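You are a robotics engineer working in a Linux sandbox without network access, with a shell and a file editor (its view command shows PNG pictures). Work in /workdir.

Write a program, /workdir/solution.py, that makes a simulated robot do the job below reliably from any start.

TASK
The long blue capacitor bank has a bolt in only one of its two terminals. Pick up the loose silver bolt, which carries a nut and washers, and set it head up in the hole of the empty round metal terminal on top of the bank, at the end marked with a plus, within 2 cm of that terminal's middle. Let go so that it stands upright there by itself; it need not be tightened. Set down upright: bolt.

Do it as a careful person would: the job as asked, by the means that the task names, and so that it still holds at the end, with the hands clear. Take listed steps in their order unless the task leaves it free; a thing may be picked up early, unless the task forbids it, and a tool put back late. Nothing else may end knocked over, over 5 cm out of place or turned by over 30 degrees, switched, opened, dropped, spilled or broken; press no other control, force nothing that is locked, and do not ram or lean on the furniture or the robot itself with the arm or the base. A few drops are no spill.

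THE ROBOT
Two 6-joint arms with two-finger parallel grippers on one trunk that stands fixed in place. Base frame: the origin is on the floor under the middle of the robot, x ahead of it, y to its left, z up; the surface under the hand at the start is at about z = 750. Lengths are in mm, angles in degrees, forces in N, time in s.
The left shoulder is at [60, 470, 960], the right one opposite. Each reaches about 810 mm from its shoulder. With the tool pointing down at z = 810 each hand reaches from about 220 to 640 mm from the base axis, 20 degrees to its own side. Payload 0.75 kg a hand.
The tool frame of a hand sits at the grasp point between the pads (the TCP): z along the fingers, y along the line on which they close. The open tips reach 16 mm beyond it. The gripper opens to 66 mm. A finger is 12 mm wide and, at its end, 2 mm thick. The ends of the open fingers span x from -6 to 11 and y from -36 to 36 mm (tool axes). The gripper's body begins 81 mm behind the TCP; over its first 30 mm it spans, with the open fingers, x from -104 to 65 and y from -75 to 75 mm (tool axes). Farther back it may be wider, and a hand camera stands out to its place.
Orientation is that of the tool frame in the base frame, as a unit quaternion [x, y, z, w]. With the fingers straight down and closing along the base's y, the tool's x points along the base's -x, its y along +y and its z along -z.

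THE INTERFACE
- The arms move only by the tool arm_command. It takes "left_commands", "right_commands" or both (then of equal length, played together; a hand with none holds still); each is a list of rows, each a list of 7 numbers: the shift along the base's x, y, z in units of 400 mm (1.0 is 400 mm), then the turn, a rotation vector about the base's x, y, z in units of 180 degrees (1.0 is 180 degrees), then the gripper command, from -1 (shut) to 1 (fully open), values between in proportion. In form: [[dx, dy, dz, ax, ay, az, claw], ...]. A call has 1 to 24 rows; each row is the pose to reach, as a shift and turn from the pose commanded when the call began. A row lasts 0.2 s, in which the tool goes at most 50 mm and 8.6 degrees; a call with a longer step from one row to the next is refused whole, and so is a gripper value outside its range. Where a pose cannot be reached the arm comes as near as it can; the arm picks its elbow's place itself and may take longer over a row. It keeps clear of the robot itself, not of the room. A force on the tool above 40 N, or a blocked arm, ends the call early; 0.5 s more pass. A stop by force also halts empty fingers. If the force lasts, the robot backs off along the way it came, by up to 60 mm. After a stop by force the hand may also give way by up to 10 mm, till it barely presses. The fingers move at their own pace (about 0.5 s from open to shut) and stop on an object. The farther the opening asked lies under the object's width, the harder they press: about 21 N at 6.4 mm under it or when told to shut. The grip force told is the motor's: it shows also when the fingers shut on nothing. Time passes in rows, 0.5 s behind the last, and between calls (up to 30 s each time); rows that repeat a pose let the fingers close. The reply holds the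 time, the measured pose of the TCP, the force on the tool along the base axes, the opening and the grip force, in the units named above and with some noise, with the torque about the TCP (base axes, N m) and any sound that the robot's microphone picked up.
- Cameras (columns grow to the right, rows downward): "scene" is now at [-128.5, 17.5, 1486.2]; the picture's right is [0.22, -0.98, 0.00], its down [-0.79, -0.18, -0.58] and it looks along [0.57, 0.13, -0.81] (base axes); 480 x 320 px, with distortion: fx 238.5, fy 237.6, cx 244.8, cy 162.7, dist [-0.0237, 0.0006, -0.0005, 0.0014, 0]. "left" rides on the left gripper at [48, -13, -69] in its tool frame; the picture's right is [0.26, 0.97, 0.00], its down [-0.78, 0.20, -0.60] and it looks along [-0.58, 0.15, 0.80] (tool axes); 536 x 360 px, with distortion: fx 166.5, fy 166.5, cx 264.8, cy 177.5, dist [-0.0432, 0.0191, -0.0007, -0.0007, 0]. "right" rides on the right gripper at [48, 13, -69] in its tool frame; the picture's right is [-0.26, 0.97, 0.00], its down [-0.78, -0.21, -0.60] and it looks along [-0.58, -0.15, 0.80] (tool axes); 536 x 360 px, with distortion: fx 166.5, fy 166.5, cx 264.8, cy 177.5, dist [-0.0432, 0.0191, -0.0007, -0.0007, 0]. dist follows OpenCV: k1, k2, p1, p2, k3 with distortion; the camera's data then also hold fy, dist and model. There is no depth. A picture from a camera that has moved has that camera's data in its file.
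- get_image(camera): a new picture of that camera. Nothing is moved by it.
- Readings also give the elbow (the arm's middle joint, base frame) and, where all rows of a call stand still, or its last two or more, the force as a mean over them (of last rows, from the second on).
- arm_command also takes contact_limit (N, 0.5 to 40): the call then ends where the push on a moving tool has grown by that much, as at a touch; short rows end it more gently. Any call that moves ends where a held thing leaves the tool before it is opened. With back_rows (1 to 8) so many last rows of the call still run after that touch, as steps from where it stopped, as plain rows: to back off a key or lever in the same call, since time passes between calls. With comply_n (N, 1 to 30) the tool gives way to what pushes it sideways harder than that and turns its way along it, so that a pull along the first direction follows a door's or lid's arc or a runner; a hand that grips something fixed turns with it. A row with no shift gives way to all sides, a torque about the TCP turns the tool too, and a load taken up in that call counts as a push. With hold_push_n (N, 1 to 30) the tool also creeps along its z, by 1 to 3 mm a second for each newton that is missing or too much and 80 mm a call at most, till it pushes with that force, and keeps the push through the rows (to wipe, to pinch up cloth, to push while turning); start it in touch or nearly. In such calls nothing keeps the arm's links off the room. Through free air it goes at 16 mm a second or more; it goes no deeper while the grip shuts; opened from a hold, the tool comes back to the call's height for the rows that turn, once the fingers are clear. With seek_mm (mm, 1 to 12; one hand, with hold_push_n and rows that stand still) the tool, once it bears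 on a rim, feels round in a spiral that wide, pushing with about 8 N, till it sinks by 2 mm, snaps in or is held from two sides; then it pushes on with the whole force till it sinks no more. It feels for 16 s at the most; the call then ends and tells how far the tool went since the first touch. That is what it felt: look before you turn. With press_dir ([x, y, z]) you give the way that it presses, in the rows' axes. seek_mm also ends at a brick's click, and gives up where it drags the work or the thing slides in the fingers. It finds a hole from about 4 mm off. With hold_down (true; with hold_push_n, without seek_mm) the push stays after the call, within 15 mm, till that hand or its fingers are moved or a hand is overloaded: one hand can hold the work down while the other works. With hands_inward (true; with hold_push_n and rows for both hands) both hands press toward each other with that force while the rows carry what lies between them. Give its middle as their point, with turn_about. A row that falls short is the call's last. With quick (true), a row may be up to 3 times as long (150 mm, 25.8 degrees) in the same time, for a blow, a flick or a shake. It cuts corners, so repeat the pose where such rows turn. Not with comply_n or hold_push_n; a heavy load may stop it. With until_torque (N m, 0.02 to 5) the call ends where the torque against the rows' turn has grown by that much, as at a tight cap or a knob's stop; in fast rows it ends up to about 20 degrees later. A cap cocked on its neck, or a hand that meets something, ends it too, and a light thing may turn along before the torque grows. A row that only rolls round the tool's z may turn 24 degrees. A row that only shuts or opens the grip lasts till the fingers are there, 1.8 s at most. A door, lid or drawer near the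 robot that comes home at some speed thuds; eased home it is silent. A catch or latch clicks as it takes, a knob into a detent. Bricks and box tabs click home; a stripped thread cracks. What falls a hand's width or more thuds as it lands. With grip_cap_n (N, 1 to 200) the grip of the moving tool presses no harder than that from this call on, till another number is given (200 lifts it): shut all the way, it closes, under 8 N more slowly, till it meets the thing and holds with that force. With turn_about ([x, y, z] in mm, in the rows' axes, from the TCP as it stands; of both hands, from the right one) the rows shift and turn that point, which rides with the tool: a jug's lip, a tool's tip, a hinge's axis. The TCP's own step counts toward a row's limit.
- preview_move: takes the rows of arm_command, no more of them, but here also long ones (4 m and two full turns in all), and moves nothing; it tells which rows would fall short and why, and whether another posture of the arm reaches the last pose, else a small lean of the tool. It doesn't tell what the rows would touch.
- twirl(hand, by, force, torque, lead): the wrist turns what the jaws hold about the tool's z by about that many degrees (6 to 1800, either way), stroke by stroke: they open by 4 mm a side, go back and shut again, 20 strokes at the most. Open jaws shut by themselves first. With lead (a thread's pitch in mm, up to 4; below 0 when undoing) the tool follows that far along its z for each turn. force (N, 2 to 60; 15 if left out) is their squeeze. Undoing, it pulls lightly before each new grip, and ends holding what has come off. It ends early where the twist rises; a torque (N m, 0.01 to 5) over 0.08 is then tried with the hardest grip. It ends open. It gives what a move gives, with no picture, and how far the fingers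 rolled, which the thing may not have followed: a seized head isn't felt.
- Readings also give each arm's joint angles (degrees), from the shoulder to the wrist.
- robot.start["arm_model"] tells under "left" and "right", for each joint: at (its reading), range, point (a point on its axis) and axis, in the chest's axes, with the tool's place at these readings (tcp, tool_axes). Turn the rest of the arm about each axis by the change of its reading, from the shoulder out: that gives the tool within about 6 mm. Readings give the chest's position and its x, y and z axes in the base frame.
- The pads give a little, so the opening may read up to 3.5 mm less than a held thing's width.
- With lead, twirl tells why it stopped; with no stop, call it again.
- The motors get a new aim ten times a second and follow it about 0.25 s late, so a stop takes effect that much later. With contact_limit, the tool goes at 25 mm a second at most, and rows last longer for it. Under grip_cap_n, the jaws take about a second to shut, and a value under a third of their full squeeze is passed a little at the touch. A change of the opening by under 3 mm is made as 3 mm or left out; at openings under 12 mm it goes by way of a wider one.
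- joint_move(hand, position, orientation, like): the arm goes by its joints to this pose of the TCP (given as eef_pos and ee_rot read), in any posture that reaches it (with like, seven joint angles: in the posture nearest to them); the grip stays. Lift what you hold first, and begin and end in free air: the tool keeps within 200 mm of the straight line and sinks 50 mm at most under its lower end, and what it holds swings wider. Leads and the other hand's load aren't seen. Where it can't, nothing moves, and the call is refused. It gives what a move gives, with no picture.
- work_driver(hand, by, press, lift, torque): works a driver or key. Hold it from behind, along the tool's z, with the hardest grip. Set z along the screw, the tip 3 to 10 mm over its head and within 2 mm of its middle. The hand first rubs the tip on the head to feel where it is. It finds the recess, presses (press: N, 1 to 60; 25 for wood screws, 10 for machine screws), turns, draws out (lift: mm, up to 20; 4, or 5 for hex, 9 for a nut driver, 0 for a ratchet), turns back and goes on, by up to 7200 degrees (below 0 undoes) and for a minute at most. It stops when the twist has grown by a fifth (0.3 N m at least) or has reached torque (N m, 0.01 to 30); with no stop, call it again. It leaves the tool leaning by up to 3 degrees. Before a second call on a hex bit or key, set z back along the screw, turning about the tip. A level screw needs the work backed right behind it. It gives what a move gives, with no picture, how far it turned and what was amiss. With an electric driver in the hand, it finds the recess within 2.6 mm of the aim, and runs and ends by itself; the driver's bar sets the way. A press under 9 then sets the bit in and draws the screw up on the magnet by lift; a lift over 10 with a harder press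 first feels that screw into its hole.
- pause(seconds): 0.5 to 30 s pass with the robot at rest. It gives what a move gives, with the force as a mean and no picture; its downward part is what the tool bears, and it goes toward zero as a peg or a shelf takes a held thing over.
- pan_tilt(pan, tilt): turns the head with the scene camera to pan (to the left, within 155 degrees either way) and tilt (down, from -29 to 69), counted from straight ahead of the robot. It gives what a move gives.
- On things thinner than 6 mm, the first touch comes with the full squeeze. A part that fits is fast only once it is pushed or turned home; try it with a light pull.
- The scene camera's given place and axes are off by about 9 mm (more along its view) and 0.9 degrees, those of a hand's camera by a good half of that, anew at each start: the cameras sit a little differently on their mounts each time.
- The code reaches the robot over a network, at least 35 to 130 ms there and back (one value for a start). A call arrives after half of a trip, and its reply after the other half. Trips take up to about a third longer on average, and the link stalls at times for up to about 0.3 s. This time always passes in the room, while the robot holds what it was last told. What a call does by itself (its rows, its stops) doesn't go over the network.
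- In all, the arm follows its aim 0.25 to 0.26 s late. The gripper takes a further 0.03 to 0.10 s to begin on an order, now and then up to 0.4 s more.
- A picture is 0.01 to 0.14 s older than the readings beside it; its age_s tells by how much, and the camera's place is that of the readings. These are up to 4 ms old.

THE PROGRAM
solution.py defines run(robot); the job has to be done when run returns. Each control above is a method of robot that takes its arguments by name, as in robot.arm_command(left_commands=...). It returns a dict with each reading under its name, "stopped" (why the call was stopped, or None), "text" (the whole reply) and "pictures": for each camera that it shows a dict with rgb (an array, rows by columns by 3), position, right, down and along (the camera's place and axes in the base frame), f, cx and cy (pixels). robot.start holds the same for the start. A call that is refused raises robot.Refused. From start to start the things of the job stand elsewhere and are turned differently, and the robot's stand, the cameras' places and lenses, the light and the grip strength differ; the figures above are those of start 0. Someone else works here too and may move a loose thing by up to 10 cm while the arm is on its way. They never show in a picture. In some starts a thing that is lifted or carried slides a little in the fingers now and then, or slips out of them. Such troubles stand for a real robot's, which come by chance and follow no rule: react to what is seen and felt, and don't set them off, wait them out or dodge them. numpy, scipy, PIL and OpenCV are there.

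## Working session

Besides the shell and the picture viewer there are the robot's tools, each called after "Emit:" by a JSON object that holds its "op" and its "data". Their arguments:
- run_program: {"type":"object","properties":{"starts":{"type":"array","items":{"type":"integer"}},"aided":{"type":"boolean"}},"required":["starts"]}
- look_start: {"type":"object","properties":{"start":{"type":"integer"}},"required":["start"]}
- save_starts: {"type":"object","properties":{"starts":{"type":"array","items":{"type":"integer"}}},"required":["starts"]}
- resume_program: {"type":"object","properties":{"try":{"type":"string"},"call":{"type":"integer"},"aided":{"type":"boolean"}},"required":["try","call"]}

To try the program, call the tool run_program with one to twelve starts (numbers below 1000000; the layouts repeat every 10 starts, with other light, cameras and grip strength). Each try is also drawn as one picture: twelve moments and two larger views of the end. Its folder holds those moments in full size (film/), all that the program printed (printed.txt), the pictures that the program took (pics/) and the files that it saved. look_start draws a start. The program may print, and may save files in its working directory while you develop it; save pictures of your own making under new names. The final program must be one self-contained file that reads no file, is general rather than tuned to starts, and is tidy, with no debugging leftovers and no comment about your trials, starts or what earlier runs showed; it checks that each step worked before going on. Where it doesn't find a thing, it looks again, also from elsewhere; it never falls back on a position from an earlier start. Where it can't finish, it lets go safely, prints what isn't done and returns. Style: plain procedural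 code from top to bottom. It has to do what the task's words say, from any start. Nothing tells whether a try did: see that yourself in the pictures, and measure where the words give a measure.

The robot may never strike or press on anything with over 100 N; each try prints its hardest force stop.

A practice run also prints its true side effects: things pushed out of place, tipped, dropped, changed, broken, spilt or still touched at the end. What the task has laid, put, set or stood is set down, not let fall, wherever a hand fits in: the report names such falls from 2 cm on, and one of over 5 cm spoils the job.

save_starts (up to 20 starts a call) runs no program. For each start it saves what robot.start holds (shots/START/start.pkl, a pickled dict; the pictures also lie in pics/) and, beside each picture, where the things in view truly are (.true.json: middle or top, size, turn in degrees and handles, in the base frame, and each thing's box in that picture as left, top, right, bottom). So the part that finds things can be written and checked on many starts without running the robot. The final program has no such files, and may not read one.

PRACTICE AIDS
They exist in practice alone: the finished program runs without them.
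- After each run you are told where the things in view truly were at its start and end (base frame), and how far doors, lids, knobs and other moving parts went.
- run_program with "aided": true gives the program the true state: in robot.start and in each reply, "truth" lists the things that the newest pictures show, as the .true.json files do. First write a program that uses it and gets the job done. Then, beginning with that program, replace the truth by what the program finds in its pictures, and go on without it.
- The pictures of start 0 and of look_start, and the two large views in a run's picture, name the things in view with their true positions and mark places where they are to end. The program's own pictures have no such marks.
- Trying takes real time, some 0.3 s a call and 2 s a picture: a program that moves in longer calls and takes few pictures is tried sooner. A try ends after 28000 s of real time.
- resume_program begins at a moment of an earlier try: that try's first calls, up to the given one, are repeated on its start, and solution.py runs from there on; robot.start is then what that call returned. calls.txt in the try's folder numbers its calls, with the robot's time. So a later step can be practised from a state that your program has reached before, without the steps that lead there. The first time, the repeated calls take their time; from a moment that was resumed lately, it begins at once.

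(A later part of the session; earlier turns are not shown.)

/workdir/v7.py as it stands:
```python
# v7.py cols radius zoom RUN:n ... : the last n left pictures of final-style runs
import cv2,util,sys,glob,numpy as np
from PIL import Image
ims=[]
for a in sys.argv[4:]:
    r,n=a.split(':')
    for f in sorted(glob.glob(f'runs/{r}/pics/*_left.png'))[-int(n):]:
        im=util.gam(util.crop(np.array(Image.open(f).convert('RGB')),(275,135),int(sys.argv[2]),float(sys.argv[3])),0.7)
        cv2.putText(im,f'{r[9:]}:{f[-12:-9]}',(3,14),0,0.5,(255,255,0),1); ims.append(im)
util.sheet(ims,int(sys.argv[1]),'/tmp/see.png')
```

View /workdir/runs/071_start301/film.png

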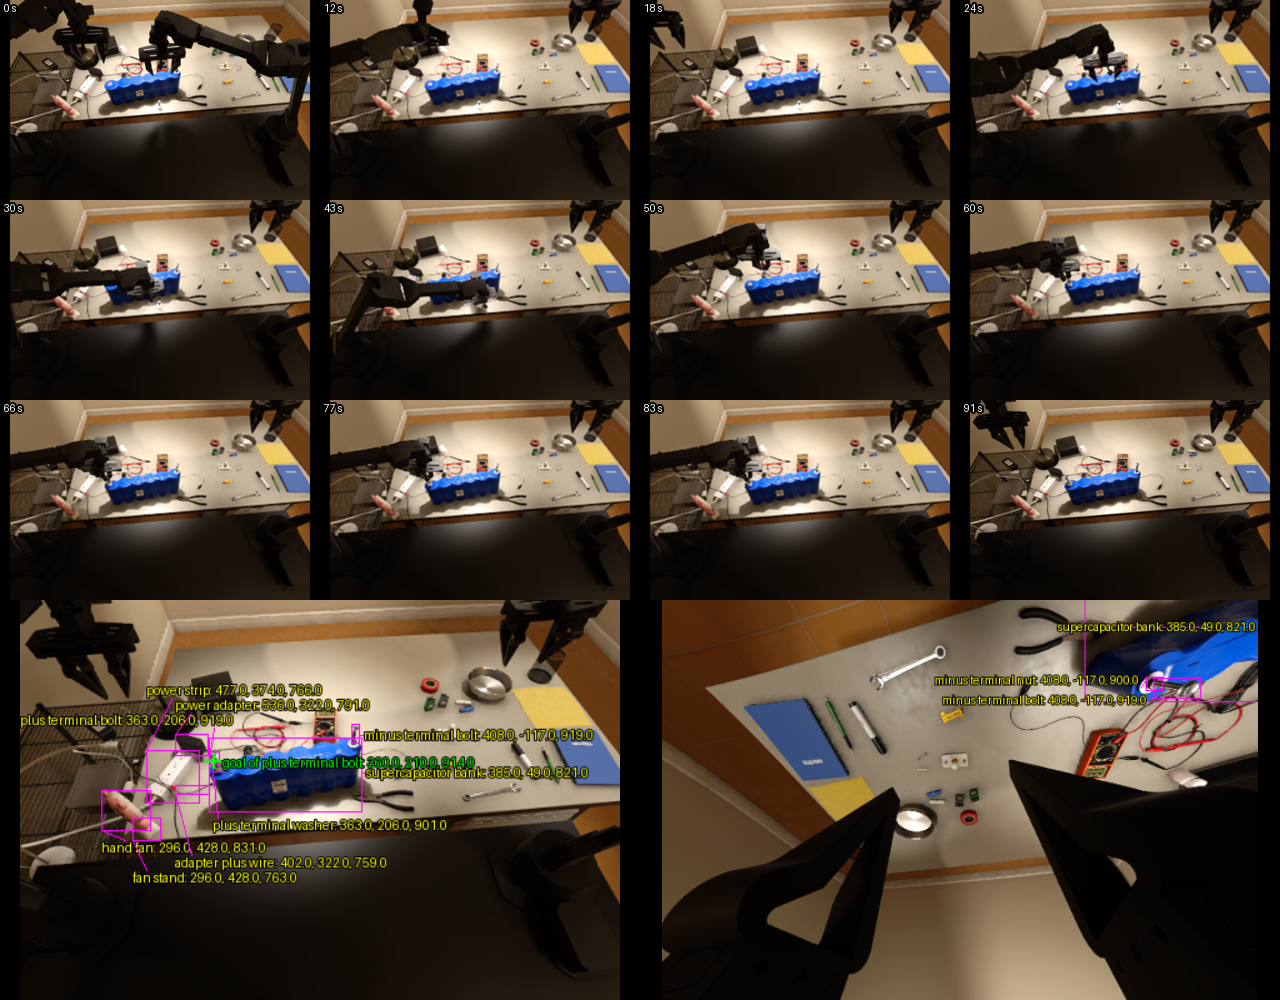

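View /tmp/see.png

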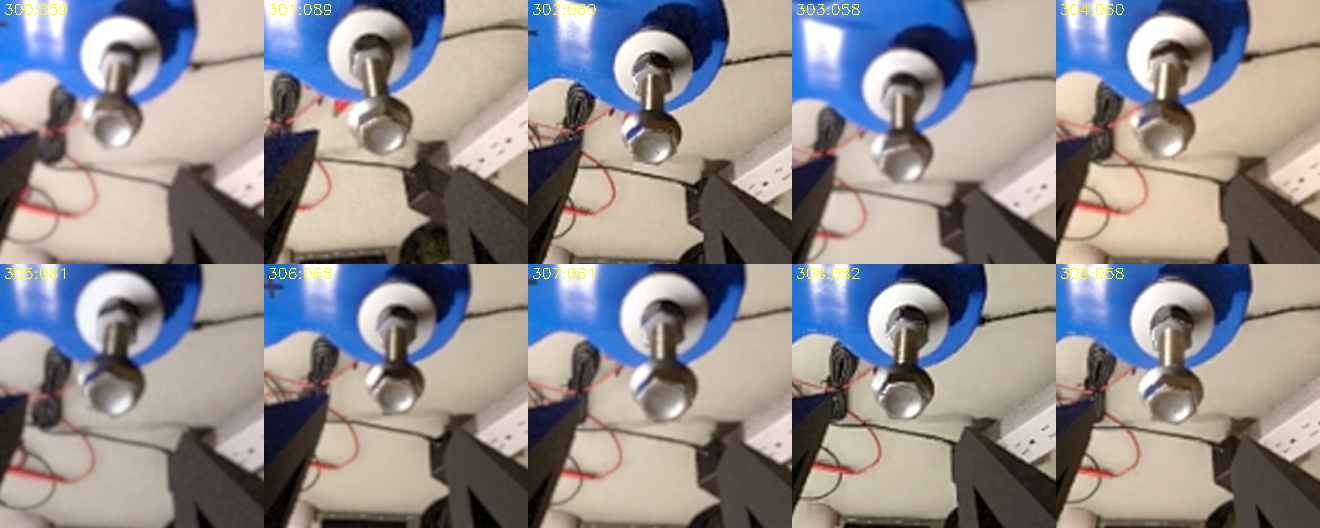

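Emit:
{"op": "run_program", "data": {"starts": [612340,27451,903812,45673,781204,150985,39126,864577,502218,233949]}}

```text
start 612340: the program ran to its end; ended at 77 s after 64 calls; force stops 0; side effects: none; picture: runs/072_start612340/film.png
truly, at the start (base frame, mm): plus terminal bolt middle [248.0, 105.0, 776.0], turned -128.0 degrees; supercapacitor bank middle [335.0, 49.0, 821.0], turned -82.0 degrees; hand fan middle [246.0, 428.0, 831.0], turned 51.0 degrees; load resistor middle [380.0, -430.0, 757.0], turned -78.0 degrees; test lamp middle [500.0, -450.0, 771.0], turned -98.0 degrees; glass fuse middle [470.0, -535.0, 753.0], turned -65.0 degrees; spanner middle [270.0, -500.0, 754.0], turned -82.0 degrees; ceramic fuse middle [510.0, -547.0, 753.0], turned -105.0 degrees; marker pen middle [370.0, -640.0, 759.0], turned 7.0 degrees; red tape marker middle [355.0, 369.0, 776.0], turned -91.0 degrees; fan stand middle [246.0, 428.0, 763.0], turned 51.0 degrees; nine-volt battery middle [620.0, -415.0, 774.0], turned -80.0 degrees; adapter plus wire middle [352.0, 322.0, 759.0]; black alligator clip lever middle [352.0, -260.0, 756.0], turned to -0.0 degrees (shut 0.0, open 38.0); round battery middle [600.0, -540.0, 757.0], turned -82.0 degrees; nine-volt battery middle [632.0, -465.0, 774.0], turned -105.0 degrees
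truly, at the end (base frame, mm): plus terminal bolt middle [313.0, 206.0, 919.0], turned -135.0 degrees; supercapacitor bank middle [335.0, 49.0, 821.0], turned -82.0 degrees; plus terminal nut middle [313.0, 206.0, 908.0], turned to 90.0 degrees (shut 0.0, open 7862.0); plus spring washer middle [313.0, 206.0, 904.0], slid to 0.3 (shut 0.0, open 28.0); plus terminal washer middle [313.0, 206.0, 901.0], slid to -0.2 (shut 0.0, open 27.0); fan rotor middle [246.0, 428.0, 858.0], turned to -0.0 degrees (shut 0.0, open 360.0); hand fan middle [246.0, 428.0, 831.0], turned 51.0 degrees; red tape marker middle [355.0, 369.0, 776.0], turned -91.0 degrees; adapter plus wire middle [369.0, 392.0, 779.0]; power adapter middle [486.0, 322.0, 791.0], turned -115.0 degrees; fan button middle [260.0, 417.0, 792.0], slid to -0.0 (shut 0.0, open 2.0); adapter plus wire middle [352.0, 322.0, 759.0]; power strip middle [427.0, 374.0, 766.0], turned -115.0 degrees; load resistor middle [380.0, -430.0, 757.0], turned -78.0 degrees; adapter cord middle [488.0, 238.0, 771.0]; test lamp middle [500.0, -450.0, 771.0], turned -98.0 degrees
truly, parts that move: black alligator clip lever turns from 0 (shut) to 38 (open) degrees: -0 at the start, -0 to -0 on the way, -0 at the end; red alligator clip lever turns from 0 (shut) to 38 (open) degrees: -0 at the start, -0 to -0 on the way, -0 at the end; minus terminal washer slides from 0 (shut) to 43 (open) mm: -0 at the start, -0 to -0 on the way, -0 at the end; red probe-end clip lever turns from 0 (shut) to 38 (open) degrees: 3.4 at the start, 3.4 to 3.4 on the way, 3.4 at the end; plus terminal washer slides from 0 (shut) to 27 (open) mm: -0.2 at the start, -0.2 to -0.2 on the way, -0.2 at the end; fan rotor turns from 0 (shut) to 360 (open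) degrees: -0 at the start, -0 to -0 on the way, -0 at the end; pliers handle turns from 0 (shut) to 34 (open) degrees: 5 at the start, 5 to 5 on the way, 5 at the end; plus terminal nut turns from 0 (shut) to 7862 (open) degrees: 90 at the start, 90 to 90 on the way, 90 at the end
The bolt stands in the plus terminal.

start 27451: the program ran to its end; ended at 73 s after 59 calls; force stops 0; side effects: none; picture: runs/072_start27451/film.png
truly, at the start (base frame, mm): plus terminal bolt middle [302.0, -20.0, 776.0], turned -111.0 degrees; supercapacitor bank middle [385.0, 49.0, 821.0], turned -82.0 degrees; minus terminal bolt middle [409.0, -117.0, 919.0], turned -82.0 degrees; minus terminal nut middle [409.0, -117.0, 900.0], turned to 90.0 degrees (shut 0.0, open 12470.0); minus spring washer middle [409.0, -117.0, 896.0], slid to 0.3 (shut 0.0, open 44.0); minus terminal washer middle [409.0, -117.0, 894.0], slid to -0.0 (shut 0.0, open 43.0); plus terminal nut middle [302.0, -20.0, 765.0], turned to 90.0 degrees (shut 0.0, open 7862.0); plus terminal washer middle [302.0, -20.0, 758.0], slid to -0.2 (shut 0.0, open 27.0); fan rotor middle [296.0, 428.0, 858.0], turned to -0.0 degrees (shut 0.0, open 360.0); hand fan middle [296.0, 428.0, 831.0], turned 51.0 degrees; pliers handle middle [317.0, -197.0, 756.0], turned to 5.0 degrees (shut 0.0, open 34.0); adapter minus wire middle [480.0, 66.0, 752.0]; red tape marker middle [405.0, 368.0, 776.0], turned -91.0 degrees; pliers middle [338.0, -199.0, 756.0], turned 81.0 degrees; adapter plus wire middle [402.0, 322.0, 759.0]; black meter lead middle [516.0, 22.0, 762.0]
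truly, at the end (base frame, mm): plus terminal bolt middle [363.0, 206.0, 919.0], turned -122.0 degrees; supercapacitor bank middle [385.0, 49.0, 821.0], turned -82.0 degrees; plus terminal nut middle [363.0, 206.0, 908.0], turned to 90.0 degrees (shut 0.0, open 7862.0); plus spring washer middle [363.0, 206.0, 904.0], slid to 0.3 (shut 0.0, open 28.0); plus terminal washer middle [363.0, 206.0, 901.0], slid to -0.2 (shut 0.0, open 27.0); fan rotor middle [296.0, 428.0, 858.0], turned to -0.0 degrees (shut 0.0, open 360.0); hand fan middle [296.0, 428.0, 831.0], turned 51.0 degrees; fan button middle [310.0, 416.0, 792.0], slid to -0.0 (shut 0.0, open 2.0); red tape marker middle [405.0, 368.0, 776.0], turned -91.0 degrees; adapter plus wire middle [419.0, 392.0, 779.0]; minus terminal bolt middle [409.0, -117.0, 919.0], turned -82.0 degrees; adapter plus wire middle [402.0, 322.0, 759.0]; power adapter middle [536.0, 322.0, 791.0], turned -115.0 degrees; power strip middle [477.0, 374.0, 766.0], turned -115.0 degrees; minus terminal nut middle [409.0, -117.0, 900.0], turned to 90.0 degrees (shut 0.0, open 12470.0); fan stand middle [297.0, 427.0, 763.0], turned 51.0 degrees
truly, parts that move: minus terminal nut turns from 0 (shut) to 12470 (open) degrees: 90 at the start, 90 to 90 on the way, 90 at the end; minus spring washer slides from 0 (shut) to 44 (open) mm: 0.3 at the start, 0.3 to 0.3 on the way, 0.3 at the end; minus terminal washer slides from 0 (shut) to 43 (open) mm: -0 at the start, -0 to -0 on the way, -0 at the end; plus terminal nut turns from 0 (shut) to 7862 (open) degrees: 90 at the start, 90 to 90 on the way, 90 at the end; plus terminal washer slides from 0 (shut) to 27 (open) mm: -0.2 at the start, -0.2 to -0.2 on the way, -0.2 at the end;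 fan rotor turns from 0 (shut) to 360 (open) degrees: -0 at the start, -0 to -0 on the way, -0 at the end; pliers handle turns from 0 (shut) to 34 (open) degrees: 5 at the start, 5 to 5 on the way, 5 at the end; red alligator clip lever turns from 0 (shut) to 38 (open) degrees: -0 at the start, -0 to -0 on the way, -0 at the end
The bolt stands in the plus terminal.

start 903812: the program ran to its end; ended at 82 s after 64 calls; force stops 0; side effects: none; picture: runs/072_start903812/film.png
truly, at the start (base frame, mm): plus terminal bolt middle [302.0, 42.0, 776.0], turned -154.0 degrees; supercapacitor bank middle [385.0, 49.0, 821.0], turned -82.0 degrees; minus terminal bolt middle [409.0, -117.0, 919.0], turned -82.0 degrees; minus terminal nut middle [409.0, -117.0, 900.0], turned to 90.0 degrees (shut 0.0, open 12470.0); minus terminal washer middle [409.0, -117.0, 894.0], slid to -0.0 (shut 0.0, open 43.0); plus terminal nut middle [302.0, 42.0, 765.0], turned to 90.0 degrees (shut 0.0, open 7862.0); plus terminal washer middle [302.0, 42.0, 758.0], slid to -0.2 (shut 0.0, open 27.0); pliers handle middle [317.0, -197.0, 756.0], turned to 5.0 degrees (shut 0.0, open 34.0); pliers middle [338.0, -199.0, 756.0], turned 81.0 degrees; adapter minus wire middle [480.0, 66.0, 752.0]; hand fan middle [296.0, 428.0, 831.0], turned 51.0 degrees; black meter lead middle [516.0, 22.0, 762.0]; black banana plug middle [551.0, -68.0, 783.0], turned -97.0 degrees; red meter lead middle [518.0, 43.0, 764.0]; red banana plug middle [554.0, -49.0, 783.0], turned -97.0 degrees; black alligator clip middle [409.0, -257.0, 756.0], turned 138.0 degrees
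truly, at the end (base frame, mm): plus terminal bolt middle [363.0, 206.0, 919.0], turned -161.0 degrees; supercapacitor bank middle [385.0, 49.0, 821.0], turned -82.0 degrees; plus terminal nut middle [363.0, 206.0, 908.0], turned to 90.0 degrees (shut 0.0, open 7862.0); plus spring washer middle [363.0, 206.0, 904.0], slid to 0.3 (shut 0.0, open 28.0); plus terminal washer middle [363.0, 206.0, 901.0], slid to -0.2 (shut 0.0, open 27.0); fan rotor middle [296.0, 428.0, 858.0], turned to -0.0 degrees (shut 0.0, open 360.0); hand fan middle [296.0, 428.0, 831.0], turned 51.0 degrees; fan button middle [310.0, 417.0, 792.0], slid to -0.0 (shut 0.0, open 2.0); red tape marker middle [405.0, 369.0, 776.0], turned -91.0 degrees; adapter plus wire middle [419.0, 392.0, 779.0]; adapter plus wire middle [402.0, 322.0, 759.0]; power adapter middle [536.0, 322.0, 791.0], turned -115.0 degrees; minus terminal bolt middle [409.0, -117.0, 919.0], turned -82.0 degrees; power strip middle [477.0, 374.0, 766.0], turned -115.0 degrees; fan stand middle [296.0, 428.0, 763.0], turned 51.0 degrees; minus terminal nut middle [409.0, -117.0, 900.0], turned to 90.0 degrees (shut 0.0, open 12470.0)
truly, parts that move: minus terminal nut turns from 0 (shut) to 12470 (open) degrees: 90 at the start, 90 to 90 on the way, 90 at the end; minus terminal washer slides from 0 (shut) to 43 (open) mm: -0 at the start, -0 to -0 on the way, -0 at the end; plus terminal nut turns from 0 (shut) to 7862 (open) degrees: 90 at the start, 90 to 90 on the way, 90 at the end; plus terminal washer slides from 0 (shut) to 27 (open) mm: -0.2 at the start, -0.2 to -0.2 on the way, -0.2 at the end; pliers handle turns from 0 (shut) to 34 (open) degrees: 5 at the start, 5 to 5 on the way, 5 at the end; fan button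 slides from 0 (shut) to 2 (open) mm: -0 at the start, -0 to -0 on the way, -0 at the end; black alligator clip lever turns from 0 (shut) to 38 (open) degrees: -0 at the start, -0 to -0 on the way, -0 at the end; red alligator clip lever turns from 0 (shut) to 38 (open) degrees: -0 at the start, -0 to -0 on the way, -0 at the end
The bolt stands in the plus terminal.

start 45673: the program ran to its end; ended at 72 s after 53 calls; force stops 0; side effects: none; picture: runs/072_start45673/film.png
truly, at the start (base frame, mm): plus terminal bolt middle [304.0, 30.0, 776.0], turned 174.0 degrees; supercapacitor bank middle [385.0, 99.0, 821.0], turned -82.0 degrees; minus terminal bolt middle [409.0, -67.0, 919.0], turned -82.0 degrees; minus terminal nut middle [409.0, -67.0, 900.0], turned to 90.0 degrees (shut 0.0, open 12470.0); minus terminal washer middle [409.0, -67.0, 894.0], slid to -0.0 (shut 0.0, open 43.0); hand fan middle [296.0, 478.0, 831.0], turned 51.0 degrees; plus terminal nut middle [304.0, 30.0, 765.0], turned to 90.0 degrees (shut 0.0, open 7862.0); plus terminal washer middle [304.0, 30.0, 758.0], slid to -0.2 (shut 0.0, open 27.0); red tape marker middle [405.0, 418.0, 776.0], turned -91.0 degrees; pliers handle middle [317.0, -147.0, 756.0], turned to 5.0 degrees (shut 0.0, open 34.0); pliers middle [338.0, -149.0, 756.0], turned 81.0 degrees; fan stand middle [297.0, 477.0, 763.0], turned 51.0 degrees; adapter plus wire middle [402.0, 372.0, 759.0]; power strip middle [477.0, 424.0, 766.0], turned -115.0 degrees; black alligator clip lever middle [402.0, -210.0, 756.0], turned to -0.0 degrees (shut 0.0, open 38.0); black alligator clip middle [409.0, -207.0, 756.0], turned 138.0 degrees
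truly, at the end (base frame, mm): plus terminal bolt middle [363.0, 256.0, 919.0], turned 171.0 degrees; supercapacitor bank middle [385.0, 99.0, 821.0], turned -82.0 degrees; plus terminal nut middle [363.0, 256.0, 908.0], turned to 90.0 degrees (shut 0.0, open 7862.0); plus spring washer middle [363.0, 256.0, 904.0], slid to 0.3 (shut 0.0, open 28.0); plus terminal washer middle [363.0, 256.0, 901.0], slid to -0.2 (shut 0.0, open 27.0); fan rotor middle [296.0, 478.0, 858.0], turned to -0.0 degrees (shut 0.0, open 360.0); hand fan middle [296.0, 478.0, 831.0], turned 51.0 degrees; red tape marker middle [405.0, 418.0, 776.0], turned -91.0 degrees; fan button middle [310.0, 466.0, 792.0], slid to -0.0 (shut 0.0, open 2.0); adapter plus wire middle [419.0, 442.0, 779.0]; adapter plus wire middle [402.0, 372.0, 759.0]; power adapter middle [536.0, 372.0, 791.0], turned -115.0 degrees; power strip middle [477.0, 424.0, 766.0], turned -115.0 degrees; load resistor middle [430.0, -380.0, 757.0], turned -78.0 degrees; spanner middle [320.0, -450.0, 754.0], turned -82.0 degrees; adapter cord middle [538.0, 288.0, 771.0]
truly, parts that move: minus terminal nut turns from 0 (shut) to 12470 (open) degrees: 90 at the start, 90 to 90 on the way, 90 at the end; minus terminal washer slides from 0 (shut) to 43 (open) mm: -0 at the start, -0 to -0 on the way, -0 at the end; plus terminal nut turns from 0 (shut) to 7862 (open) degrees: 90 at the start, 90 to 90 on the way, 90 at the end; plus terminal washer slides from 0 (shut) to 27 (open) mm: -0.2 at the start, -0.2 to -0.2 on the way, -0.2 at the end; pliers handle turns from 0 (shut) to 34 (open) degrees: 5 at the start, 5 to 5 on the way, 5 at the end; black alligator clip lever turns from 0 (shut) to 38 (open) degrees: -0 at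 the start, -0 to -0 on the way, -0 at the end; multimeter range dial turns from 0 (shut) to 180 (open) degrees: 54 at the start, 54 to 54 on the way, 54 at the end; fan rotor turns from 0 (shut) to 360 (open) degrees: -0 at the start, -0 to -0 on the way, -0 at the end
The bolt stands in the plus terminal.

start 781204: the program ran to its end; ended at 69 s after 53 calls; force stops 0; side effects: none; picture: runs/072_start781204/film.png
truly, at the start (base frame, mm): plus terminal bolt middle [237.0, -12.0, 776.0], turned -114.0 degrees; supercapacitor bank middle [335.0, 49.0, 821.0], turned -82.0 degrees; minus terminal bolt middle [359.0, -117.0, 919.0], turned -82.0 degrees; minus terminal washer middle [359.0, -117.0, 894.0], slid to -0.0 (shut 0.0, open 43.0); fan rotor middle [246.0, 428.0, 858.0], turned to -0.0 degrees (shut 0.0, open 360.0); hand fan middle [246.0, 428.0, 831.0], turned 51.0 degrees; plus terminal washer middle [237.0, -12.0, 758.0], slid to -0.2 (shut 0.0, open 27.0); adapter plus wire middle [369.0, 392.0, 779.0]; red tape marker middle [355.0, 368.0, 776.0], turned -91.0 degrees; red-flagged bare wire end middle [391.0, 422.0, 779.0], turned -90.0 degrees; unmarked bare wire end middle [389.0, -46.0, 751.0], turned -90.0 degrees; power adapter middle [486.0, 322.0, 791.0], turned -115.0 degrees; power strip middle [427.0, 374.0, 766.0], turned -115.0 degrees; adapter minus wire middle [430.0, 66.0, 752.0]; adapter plus wire middle [352.0, 322.0, 759.0]; black meter lead middle [466.0, 22.0, 762.0]
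truly, at the end (base frame, mm): plus terminal bolt middle [313.0, 206.0, 919.0], turned -122.0 degrees; supercapacitor bank middle [335.0, 49.0, 821.0], turned -82.0 degrees; plus terminal nut middle [313.0, 206.0, 908.0], turned to 90.0 degrees (shut 0.0, open 7862.0); plus spring washer middle [313.0, 206.0, 904.0], slid to 0.3 (shut 0.0, open 28.0); plus terminal washer middle [313.0, 206.0, 901.0], slid to -0.2 (shut 0.0, open 27.0); fan rotor middle [246.0, 428.0, 858.0], turned to -0.0 degrees (shut 0.0, open 360.0); hand fan middle [246.0, 428.0, 831.0], turned 51.0 degrees; power adapter middle [486.0, 322.0, 791.0], turned -115.0 degrees; red tape marker middle [355.0, 368.0, 776.0], turned -91.0 degrees; adapter plus wire middle [369.0, 392.0, 779.0]; minus terminal bolt middle [359.0, -117.0, 919.0], turned -82.0 degrees; fan button middle [260.0, 416.0, 792.0], slid to -0.0 (shut 0.0, open 2.0); adapter plus wire middle [352.0, 322.0, 759.0]; power strip middle [427.0, 374.0, 766.0], turned -115.0 degrees; minus terminal nut middle [359.0, -117.0, 900.0], turned to 90.0 degrees (shut 0.0, open 12470.0); minus spring washer middle [359.0, -117.0, 896.0], slid to 0.3 (shut 0.0, open 44.0)
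truly, parts that move: minus terminal washer slides from 0 (shut) to 43 (open) mm: -0 at the start, -0 to -0 on the way, -0 at the end; fan rotor turns from 0 (shut) to 360 (open) degrees: -0 at the start, -0 to -0 on the way, -0 at the end; plus terminal washer slides from 0 (shut) to 27 (open) mm: -0.2 at the start, -0.2 to -0.2 on the way, -0.2 at the end; red alligator clip lever turns from 0 (shut) to 38 (open) degrees: -0 at the start, -0 to -0 on the way, -0 at the end; black alligator clip lever turns from 0 (shut) to 38 (open) degrees: -0 at the start, -0 to -0 on the way, -0 at the end; fan button slides from 0 (shut) to 2 (open) mm: -0 at the start, -0 to -0 on the way, -0 at the end; minus terminal nut turns from 0 (shut) to 12470 (open) degrees: 90 at the start, 90 to 90 on the way, 90 at the end; minus spring washer slides from 0 (shut) to 44 (open) mm: 0.3 at the start, 0.3 to 0.3 on the way, 0.3 at the end
The bolt stands in the plus terminal.

start 150985: the program ran to its end; ended at 69 s after 53 calls; force stops 0; side effects: none; picture: runs/072_start150985/film.png
truly, at the start (base frame, mm): plus terminal bolt middle [340.0, -26.0, 776.0], turned 77.0 degrees; supercapacitor bank middle [435.0, 49.0, 821.0], turned -82.0 degrees; minus terminal bolt middle [459.0, -117.0, 919.0], turned -82.0 degrees; minus terminal nut middle [459.0, -117.0, 900.0], turned to 90.0 degrees (shut 0.0, open 12470.0); minus terminal washer middle [459.0, -117.0, 894.0], slid to -0.0 (shut 0.0, open 43.0); fan rotor middle [346.0, 428.0, 858.0], turned to -0.0 degrees (shut 0.0, open 360.0); hand fan middle [346.0, 428.0, 831.0], turned 51.0 degrees; plus terminal nut middle [340.0, -26.0, 765.0], turned to 90.0 degrees (shut 0.0, open 7862.0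); plus spring washer middle [340.0, -26.0, 761.0], slid to 0.3 (shut 0.0, open 28.0); plus terminal washer middle [340.0, -26.0, 758.0], slid to -0.2 (shut 0.0, open 27.0); adapter plus wire middle [452.0, 322.0, 759.0]; red tape marker middle [455.0, 368.0, 776.0], turned -91.0 degrees; adapter plus wire middle [469.0, 392.0, 779.0]; adapter plus wire middle [505.0, 223.0, 755.0]; red alligator clip middle [523.0, 225.0, 756.0], turned -15.0 degrees; fan stand middle [347.0, 427.0, 763.0], turned 51.0 degrees
truly, at the end (base frame, mm): plus terminal bolt middle [413.0, 206.0, 919.0], turned 70.0 degrees; supercapacitor bank middle [435.0, 49.0, 821.0], turned -82.0 degrees; plus terminal nut middle [413.0, 206.0, 908.0], turned to 90.0 degrees (shut 0.0, open 7862.0); plus spring washer middle [413.0, 206.0, 904.0], slid to 0.3 (shut 0.0, open 28.0); plus terminal washer middle [413.0, 206.0, 901.0], slid to -0.2 (shut 0.0, open 27.0); fan rotor middle [346.0, 428.0, 858.0], turned to -0.0 degrees (shut 0.0, open 360.0); hand fan middle [346.0, 428.0, 831.0], turned 51.0 degrees; fan button middle [360.0, 416.0, 792.0], slid to -0.0 (shut 0.0, open 2.0); red tape marker middle [455.0, 368.0, 776.0], turned -91.0 degrees; adapter plus wire middle [469.0, 392.0, 779.0]; adapter plus wire middle [452.0, 322.0, 759.0]; minus terminal bolt middle [458.0, -117.0, 919.0], turned -82.0 degrees; fan stand middle [347.0, 427.0, 763.0], turned 51.0 degrees; minus terminal nut middle [458.0, -117.0, 900.0], turned to 90.0 degrees (shut 0.0, open 12470.0); power adapter middle [586.0, 322.0, 791.0], turned -115.0 degrees; minus terminal washer middle [458.0, -117.0, 894.0], slid to -0.0 (shut 0.0, open 43.0)
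truly, parts that move: minus terminal nut turns from 0 (shut) to 12470 (open) degrees: 90 at the start, 90 to 90 on the way, 90 at the end; minus terminal washer slides from 0 (shut) to 43 (open) mm: -0 at the start, -0 to -0 on the way, -0 at the end; fan rotor turns from 0 (shut) to 360 (open) degrees: -0 at the start, -0 to -0 on the way, -0 at the end; plus terminal nut turns from 0 (shut) to 7862 (open) degrees: 90 at the start, 90 to 90 on the way, 90 at the end; plus spring washer slides from 0 (shut) to 28 (open) mm: 0.3 at the start, 0.3 to 0.3 on the way, 0.3 at the end; plus terminal washer slides from 0 (shut) to 27 (open) mm: -0.2 at the start, -0.2 to -0.2 on the way, -0.2 at the end; red alligator clip lever turns from 0 (shut) to 38 (open) degrees: -0 at the start, -0 to -0 on the way, -0 at the end; black alligator clip lever turns from 0 (shut) to 38 (open) degrees: -0 at the start, -0 to -0 on the way, -0 at the end
The bolt stands in the plus terminal.

start 39126: the program ran to its end; ended at 74 s after 58 calls; force stops 0; side effects: none; picture: runs/072_start39126/film.png
truly, at the start (base frame, mm): plus terminal bolt middle [237.0, -31.0, 776.0], turned 100.0 degrees; supercapacitor bank middle [335.0, 49.0, 821.0], turned -82.0 degrees; minus terminal bolt middle [359.0, -117.0, 919.0], turned -82.0 degrees; minus terminal nut middle [359.0, -117.0, 900.0], turned to 90.0 degrees (shut 0.0, open 12470.0); minus terminal washer middle [359.0, -117.0, 894.0], slid to -0.0 (shut 0.0, open 43.0); plus terminal nut middle [237.0, -31.0, 765.0], turned to 90.0 degrees (shut 0.0, open 7862.0); plus terminal washer middle [237.0, -31.0, 758.0], slid to -0.2 (shut 0.0, open 27.0); pliers handle middle [267.0, -197.0, 756.0],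 turned to 5.0 degrees (shut 0.0, open 34.0); pliers middle [288.0, -199.0, 756.0], turned 81.0 degrees; black banana plug middle [501.0, -68.0, 783.0], turned -97.0 degrees; red banana plug middle [504.0, -49.0, 783.0], turned -97.0 degrees; black meter lead middle [466.0, 22.0, 762.0]; adapter minus wire middle [430.0, 66.0, 752.0]; red meter lead middle [468.0, 43.0, 764.0]; fan rotor middle [246.0, 428.0, 858.0], turned to -0.0 degrees (shut 0.0, open 360.0); black alligator clip middle [359.0, -257.0, 756.0], turned 138.0 degrees
truly, at the end (base frame, mm): plus terminal bolt middle [313.0, 206.0, 919.0], turned 92.0 degrees; supercapacitor bank middle [335.0, 49.0, 821.0], turned -82.0 degrees; plus terminal nut middle [313.0, 206.0, 908.0], turned to 90.0 degrees (shut 0.0, open 7862.0); plus spring washer middle [313.0, 206.0, 904.0], slid to 0.3 (shut 0.0, open 28.0); plus terminal washer middle [313.0, 206.0, 901.0], slid to -0.2 (shut 0.0, open 27.0); fan rotor middle [246.0, 428.0, 858.0], turned to -0.0 degrees (shut 0.0, open 360.0); hand fan middle [246.0, 428.0, 831.0], turned 51.0 degrees; red tape marker middle [355.0, 369.0, 776.0], turned -91.0 degrees; adapter plus wire middle [369.0, 392.0, 779.0]; power adapter middle [486.0, 322.0, 791.0], turned -115.0 degrees; fan button middle [260.0, 417.0, 792.0], slid to -0.0 (shut 0.0, open 2.0); minus terminal bolt middle [359.0, -117.0, 919.0], turned -82.0 degrees; adapter plus wire middle [352.0, 322.0, 759.0]; power strip middle [427.0, 374.0, 766.0], turned -115.0 degrees; minus terminal nut middle [359.0, -117.0, 900.0], turned to 90.0 degrees (shut 0.0, open 12470.0); minus terminal washer middle [359.0, -117.0, 894.0], slid to -0.0 (shut 0.0, open 43.0)
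truly, parts that move: minus terminal nut turns from 0 (shut) to 12470 (open) degrees: 90 at the start, 90 to 90 on the way, 90 at the end; minus terminal washer slides from 0 (shut) to 43 (open) mm: -0 at the start, -0 to -0 on the way, -0 at the end; plus terminal nut turns from 0 (shut) to 7862 (open) degrees: 90 at the start, 90 to 90 on the way, 90 at the end; plus terminal washer slides from 0 (shut) to 27 (open) mm: -0.2 at the start, -0.2 to -0.2 on the way, -0.2 at the end; pliers handle turns from 0 (shut) to 34 (open) degrees: 5 at the start, 5 to 5 on the way, 5 at the end; fan rotor turns from 0 (shut) to 360 (open) degrees: -0 at the start, -0 to -0 on the way, -0 at the end; black alligator clip lever turns from 0 (shut) to 38 (open) degrees: -0 at the start, -0 to -0 on the way, -0 at the end; red alligator clip lever turns from 0 (shut) to 38 (open) degrees: -0 at the start, -0 to -0 on the way, -0 at the end
The bolt stands in the plus terminal.

start 864577: the program ran to its end; ended at 72 s after 53 calls; force stops 0; side effects: none; picture: runs/072_start864577/film.png
truly, at the start (base frame, mm): plus terminal bolt middle [236.0, 2.0, 776.0], turned -88.0 degrees; supercapacitor bank middle [335.0, 49.0, 821.0], turned -82.0 degrees; minus terminal bolt middle [359.0, -117.0, 919.0], turned -82.0 degrees; minus terminal nut middle [359.0, -117.0, 900.0], turned to 90.0 degrees (shut 0.0, open 12470.0); minus terminal washer middle [359.0, -117.0, 894.0], slid to -0.0 (shut 0.0, open 43.0); fan rotor middle [246.0, 428.0, 858.0], turned to -0.0 degrees (shut 0.0, open 360.0); hand fan middle [246.0, 428.0, 831.0], turned 51.0 degrees; plus terminal washer middle [236.0, 2.0, 758.0], slid to -0.2 (shut 0.0, open 27.0); adapter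 plus wire middle [369.0, 392.0, 779.0]; red tape marker middle [355.0, 368.0, 776.0], turned -91.0 degrees; red-flagged bare wire end middle [391.0, 422.0, 779.0], turned -90.0 degrees; adapter minus wire middle [430.0, 66.0, 752.0]; black meter lead middle [466.0, 22.0, 762.0]; red banana plug middle [504.0, -49.0, 783.0], turned -97.0 degrees; black banana plug middle [501.0, -68.0, 783.0], turned -97.0 degrees; red meter lead middle [468.0, 43.0, 764.0]
truly, at the end (base frame, mm): plus terminal bolt middle [313.0, 206.0, 919.0], turned -98.0 degrees; supercapacitor bank middle [335.0, 49.0, 821.0], turned -82.0 degrees; plus terminal nut middle [313.0, 206.0, 908.0], turned to 90.0 degrees (shut 0.0, open 7862.0); plus spring washer middle [313.0, 206.0, 904.0], slid to 0.3 (shut 0.0, open 28.0); plus terminal washer middle [313.0, 206.0, 901.0], slid to -0.2 (shut 0.0, open 27.0); fan rotor middle [246.0, 428.0, 858.0], turned to -0.0 degrees (shut 0.0, open 360.0); hand fan middle [246.0, 428.0, 831.0], turned 51.0 degrees; power adapter middle [486.0, 322.0, 791.0], turned -115.0 degrees; adapter plus wire middle [369.0, 392.0, 779.0]; red tape marker middle [355.0, 368.0, 776.0], turned -91.0 degrees; minus terminal bolt middle [359.0, -117.0, 919.0], turned -82.0 degrees; fan button middle [260.0, 416.0, 792.0], slid to -0.0 (shut 0.0, open 2.0); adapter plus wire middle [352.0, 322.0, 759.0]; power strip middle [427.0, 374.0, 766.0], turned -115.0 degrees; minus terminal nut middle [359.0, -117.0, 900.0], turned to 90.0 degrees (shut 0.0, open 12470.0); minus terminal washer middle [359.0, -117.0, 894.0], slid to -0.0 (shut 0.0, open 43.0)
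truly, parts that move: minus terminal nut turns from 0 (shut) to 12470 (open) degrees: 90 at the start, 90 to 90 on the way, 90 at the end; minus terminal washer slides from 0 (shut) to 43 (open) mm: -0 at the start, -0 to -0 on the way, -0 at the end; fan rotor turns from 0 (shut) to 360 (open) degrees: -0 at the start, -0 to -0 on the way, -0 at the end; plus terminal washer slides from 0 (shut) to 27 (open) mm: -0.2 at the start, -0.2 to -0.2 on the way, -0.2 at the end; red alligator clip lever turns from 0 (shut) to 38 (open) degrees: -0 at the start, -0 to -0 on the way, -0 at the end; pliers handle turns from 0 (shut) to 34 (open) degrees: 5 at the start, 5 to 5 on the way, 5 at the end; plus terminal nut turns from 0 (shut) to 7862 (open) degrees: 90 at the start, 90 to 90 on the way, 90 at the end; plus spring washer slides from 0 (shut) to 28 (open) mm: 0.3 at the start, 0.3 to 0.3 on the way, 0.3 at the end
The bolt stands in the plus terminal.

start 502218: the program ran to its end; ended at 90 s after 71 calls; force stops 0; side effects: none; picture: runs/072_start502218/film.png
truly, at the start (base frame, mm): plus terminal bolt middle [302.0, -24.0, 776.0], turned 162.0 degrees; supercapacitor bank middle [385.0, 49.0, 821.0], turned -82.0 degrees; minus terminal bolt middle [409.0, -117.0, 919.0], turned -82.0 degrees; minus terminal nut middle [409.0, -117.0, 900.0], turned to 90.0 degrees (shut 0.0, open 12470.0); minus terminal washer middle [409.0, -117.0, 894.0], slid to -0.0 (shut 0.0, open 43.0); fan rotor middle [296.0, 428.0, 858.0], turned to -0.0 degrees (shut 0.0, open 360.0); hand fan middle [296.0, 428.0, 831.0], turned 51.0 degrees; red tape marker middle [405.0, 368.0, 776.0], turned -91.0 degrees; plus terminal washer middle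 [302.0, -24.0, 758.0], slid to -0.2 (shut 0.0, open 27.0); adapter plus wire middle [402.0, 322.0, 759.0]; adapter plus wire middle [419.0, 392.0, 779.0]; taped splice middle [424.0, 272.0, 755.0], turned -90.0 degrees; power adapter middle [536.0, 322.0, 791.0], turned -115.0 degrees; adapter plus wire middle [455.0, 223.0, 755.0]; red-flagged bare wire end middle [441.0, 422.0, 779.0], turned -90.0 degrees; red alligator clip middle [473.0, 225.0, 756.0], turned -15.0 degrees
truly, at the end (base frame, mm): plus terminal bolt middle [363.0, 206.0, 919.0], turned 152.0 degrees; supercapacitor bank middle [385.0, 49.0, 821.0], turned -82.0 degrees; plus terminal nut middle [363.0, 206.0, 908.0], turned to 90.0 degrees (shut 0.0, open 7862.0); plus spring washer middle [363.0, 206.0, 904.0], slid to 0.3 (shut 0.0, open 28.0); plus terminal washer middle [363.0, 206.0, 901.0], slid to -0.2 (shut 0.0, open 27.0); fan rotor middle [296.0, 428.0, 858.0], turned to -0.0 degrees (shut 0.0, open 360.0); hand fan middle [296.0, 428.0, 831.0], turned 51.0 degrees; fan button middle [310.0, 416.0, 792.0], slid to -0.0 (shut 0.0, open 2.0); red tape marker middle [405.0, 368.0, 776.0], turned -91.0 degrees; adapter plus wire middle [419.0, 392.0, 779.0]; minus terminal bolt middle [408.0, -117.0, 919.0], turned -82.0 degrees; adapter plus wire middle [402.0, 322.0, 759.0]; power adapter middle [536.0, 322.0, 791.0], turned -115.0 degrees; taped splice middle [424.0, 272.0, 755.0], turned -90.0 degrees; power strip middle [477.0, 374.0, 766.0], turned -115.0 degrees; minus terminal nut middle [408.0, -117.0, 900.0], turned to 90.0 degrees (shut 0.0, open 12470.0)
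truly, parts that move: minus terminal nut turns from 0 (shut) to 12470 (open) degrees: 90 at the start, 90 to 90 on the way, 90 at the end; minus terminal washer slides from 0 (shut) to 43 (open) mm: -0 at the start, -0 to -0 on the way, -0 at the end; fan rotor turns from 0 (shut) to 360 (open) degrees: -0 at the start, -0 to -0 on the way, -0 at the end; plus terminal washer slides from 0 (shut) to 27 (open) mm: -0.2 at the start, -0.2 to -0.2 on the way, -0.2 at the end; red alligator clip lever turns from 0 (shut) to 38 (open) degrees: -0 at the start, -0 to -0 on the way, -0 at the end; black alligator clip lever turns from 0 (shut) to 38 (open) degrees: -0 at the start, -0 to -0 on the way, -0 at the end; fan button slides from 0 (shut) to 2 (open) mm: -0 at the start, -0 to -0 on the way, -0 at the end; pliers handle turns from 0 (shut) to 34 (open) degrees: 5 at the start, 5 to 5 on the way, 5 at the end
The bolt stands in the plus terminal.

start 233949: the program ran to its end; ended at 72 s after 58 calls; force stops 0; side effects: none; picture: runs/072_start233949/film.png
truly, at the start (base frame, mm): plus terminal bolt middle [250.0, 110.0, 776.0], turned 82.0 degrees; supercapacitor bank middle [335.0, 99.0, 821.0], turned -82.0 degrees; minus terminal bolt middle [359.0, -67.0, 919.0], turned -82.0 degrees; minus terminal nut middle [359.0, -67.0, 900.0], turned to 90.0 degrees (shut 0.0, open 12470.0); minus terminal washer middle [359.0, -67.0, 894.0], slid to -0.0 (shut 0.0, open 43.0); plus terminal nut middle [250.0, 110.0, 765.0], turned to 90.0 degrees (shut 0.0, open 7862.0); plus terminal washer middle [250.0, 110.0, 758.0], slid to -0.2 (shut 0.0, open 27.0); pliers handle middle [267.0, -147.0, 756.0], turned to 5.0 degrees (shut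 0.0, open 34.0); pliers middle [288.0, -149.0, 756.0], turned 81.0 degrees; black banana plug middle [501.0, -18.0, 783.0], turned -97.0 degrees; red banana plug middle [504.0, 1.0, 783.0], turned -97.0 degrees; black meter lead middle [466.0, 72.0, 762.0]; adapter minus wire middle [430.0, 116.0, 752.0]; red meter lead middle [468.0, 93.0, 764.0]; hand fan middle [246.0, 478.0, 831.0], turned 51.0 degrees; adapter plus wire middle [414.0, 190.0, 754.0]
truly, at the end (base frame, mm): plus terminal bolt middle [313.0, 256.0, 919.0], turned 77.0 degrees; supercapacitor bank middle [335.0, 99.0, 821.0], turned -82.0 degrees; plus terminal nut middle [313.0, 256.0, 908.0], turned to 90.0 degrees (shut 0.0, open 7862.0); plus spring washer middle [313.0, 256.0, 904.0], slid to 0.3 (shut 0.0, open 28.0); plus terminal washer middle [313.0, 256.0, 901.0], slid to -0.2 (shut 0.0, open 27.0); fan rotor middle [246.0, 478.0, 858.0], turned to -0.0 degrees (shut 0.0, open 360.0); power adapter middle [486.0, 372.0, 791.0], turned -115.0 degrees; hand fan middle [246.0, 478.0, 831.0], turned 51.0 degrees; red tape marker middle [355.0, 418.0, 776.0], turned -91.0 degrees; adapter plus wire middle [369.0, 442.0, 779.0]; adapter plus wire middle [352.0, 372.0, 759.0]; fan button middle [260.0, 466.0, 792.0], slid to -0.0 (shut 0.0, open 2.0); power strip middle [427.0, 424.0, 766.0], turned -115.0 degrees; adapter cord middle [488.0, 288.0, 771.0]; load resistor middle [380.0, -380.0, 757.0], turned -78.0 degrees; tied hank of adapter cord middle [464.0, 225.0, 758.0], turned -90.0 degrees
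truly, parts that move: minus terminal nut turns from 0 (shut) to 12470 (open) degrees: 90 at the start, 90 to 90 on the way, 90 at the end; minus terminal washer slides from 0 (shut) to 43 (open) mm: -0 at the start, -0 to -0 on the way, -0 at the end; plus terminal nut turns from 0 (shut) to 7862 (open) degrees: 90 at the start, 90 to 90 on the way, 90 at the end; plus terminal washer slides from 0 (shut) to 27 (open) mm: -0.2 at the start, -0.2 to -0.2 on the way, -0.2 at the end; pliers handle turns from 0 (shut) to 34 (open) degrees: 5 at the start, 5 to 5 on the way, 5 at the end; multimeter range dial turns from 0 (shut) to 180 (open) degrees: 54 at the start, 54 to 54 on the way, 54 at the end; red probe-end clip lever turns from 0 (shut) to 38 (open) degrees: 3.4 at the start, 3.4 to 3.4 on the way, 3.4 at the end; red alligator clip lever turns from 0 (shut) to 38 (open) degrees: -0 at the start, -0 to -0 on the way, -0 at the end
The bolt stands in the plus terminal.
```

```bash
cd /workdir && cmp solution.py runs/072_start612340/solution.py && cmp solution.py solution_v6.txt && echo "final file = tested file"; grep -cE "note\(|truth|pickle|open\(" solution.py; python v7.py 5 60 2.2 $(for d in runs/072_start*; do echo "$(basename $d):1"; done)
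```

```text
final file = tested file
0
```

View /tmp/see.png

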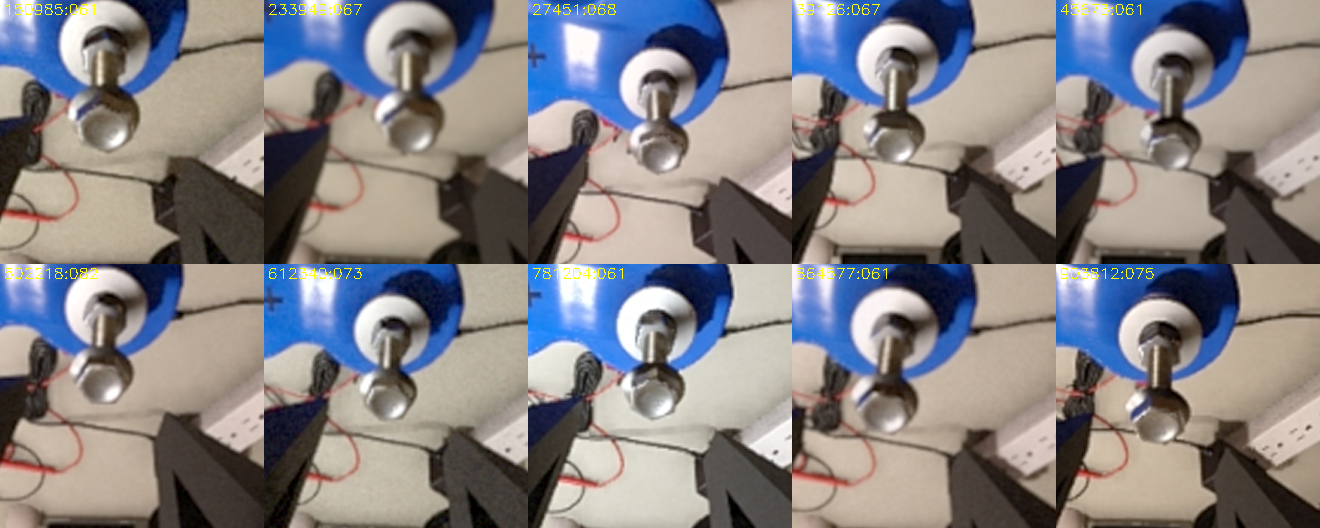

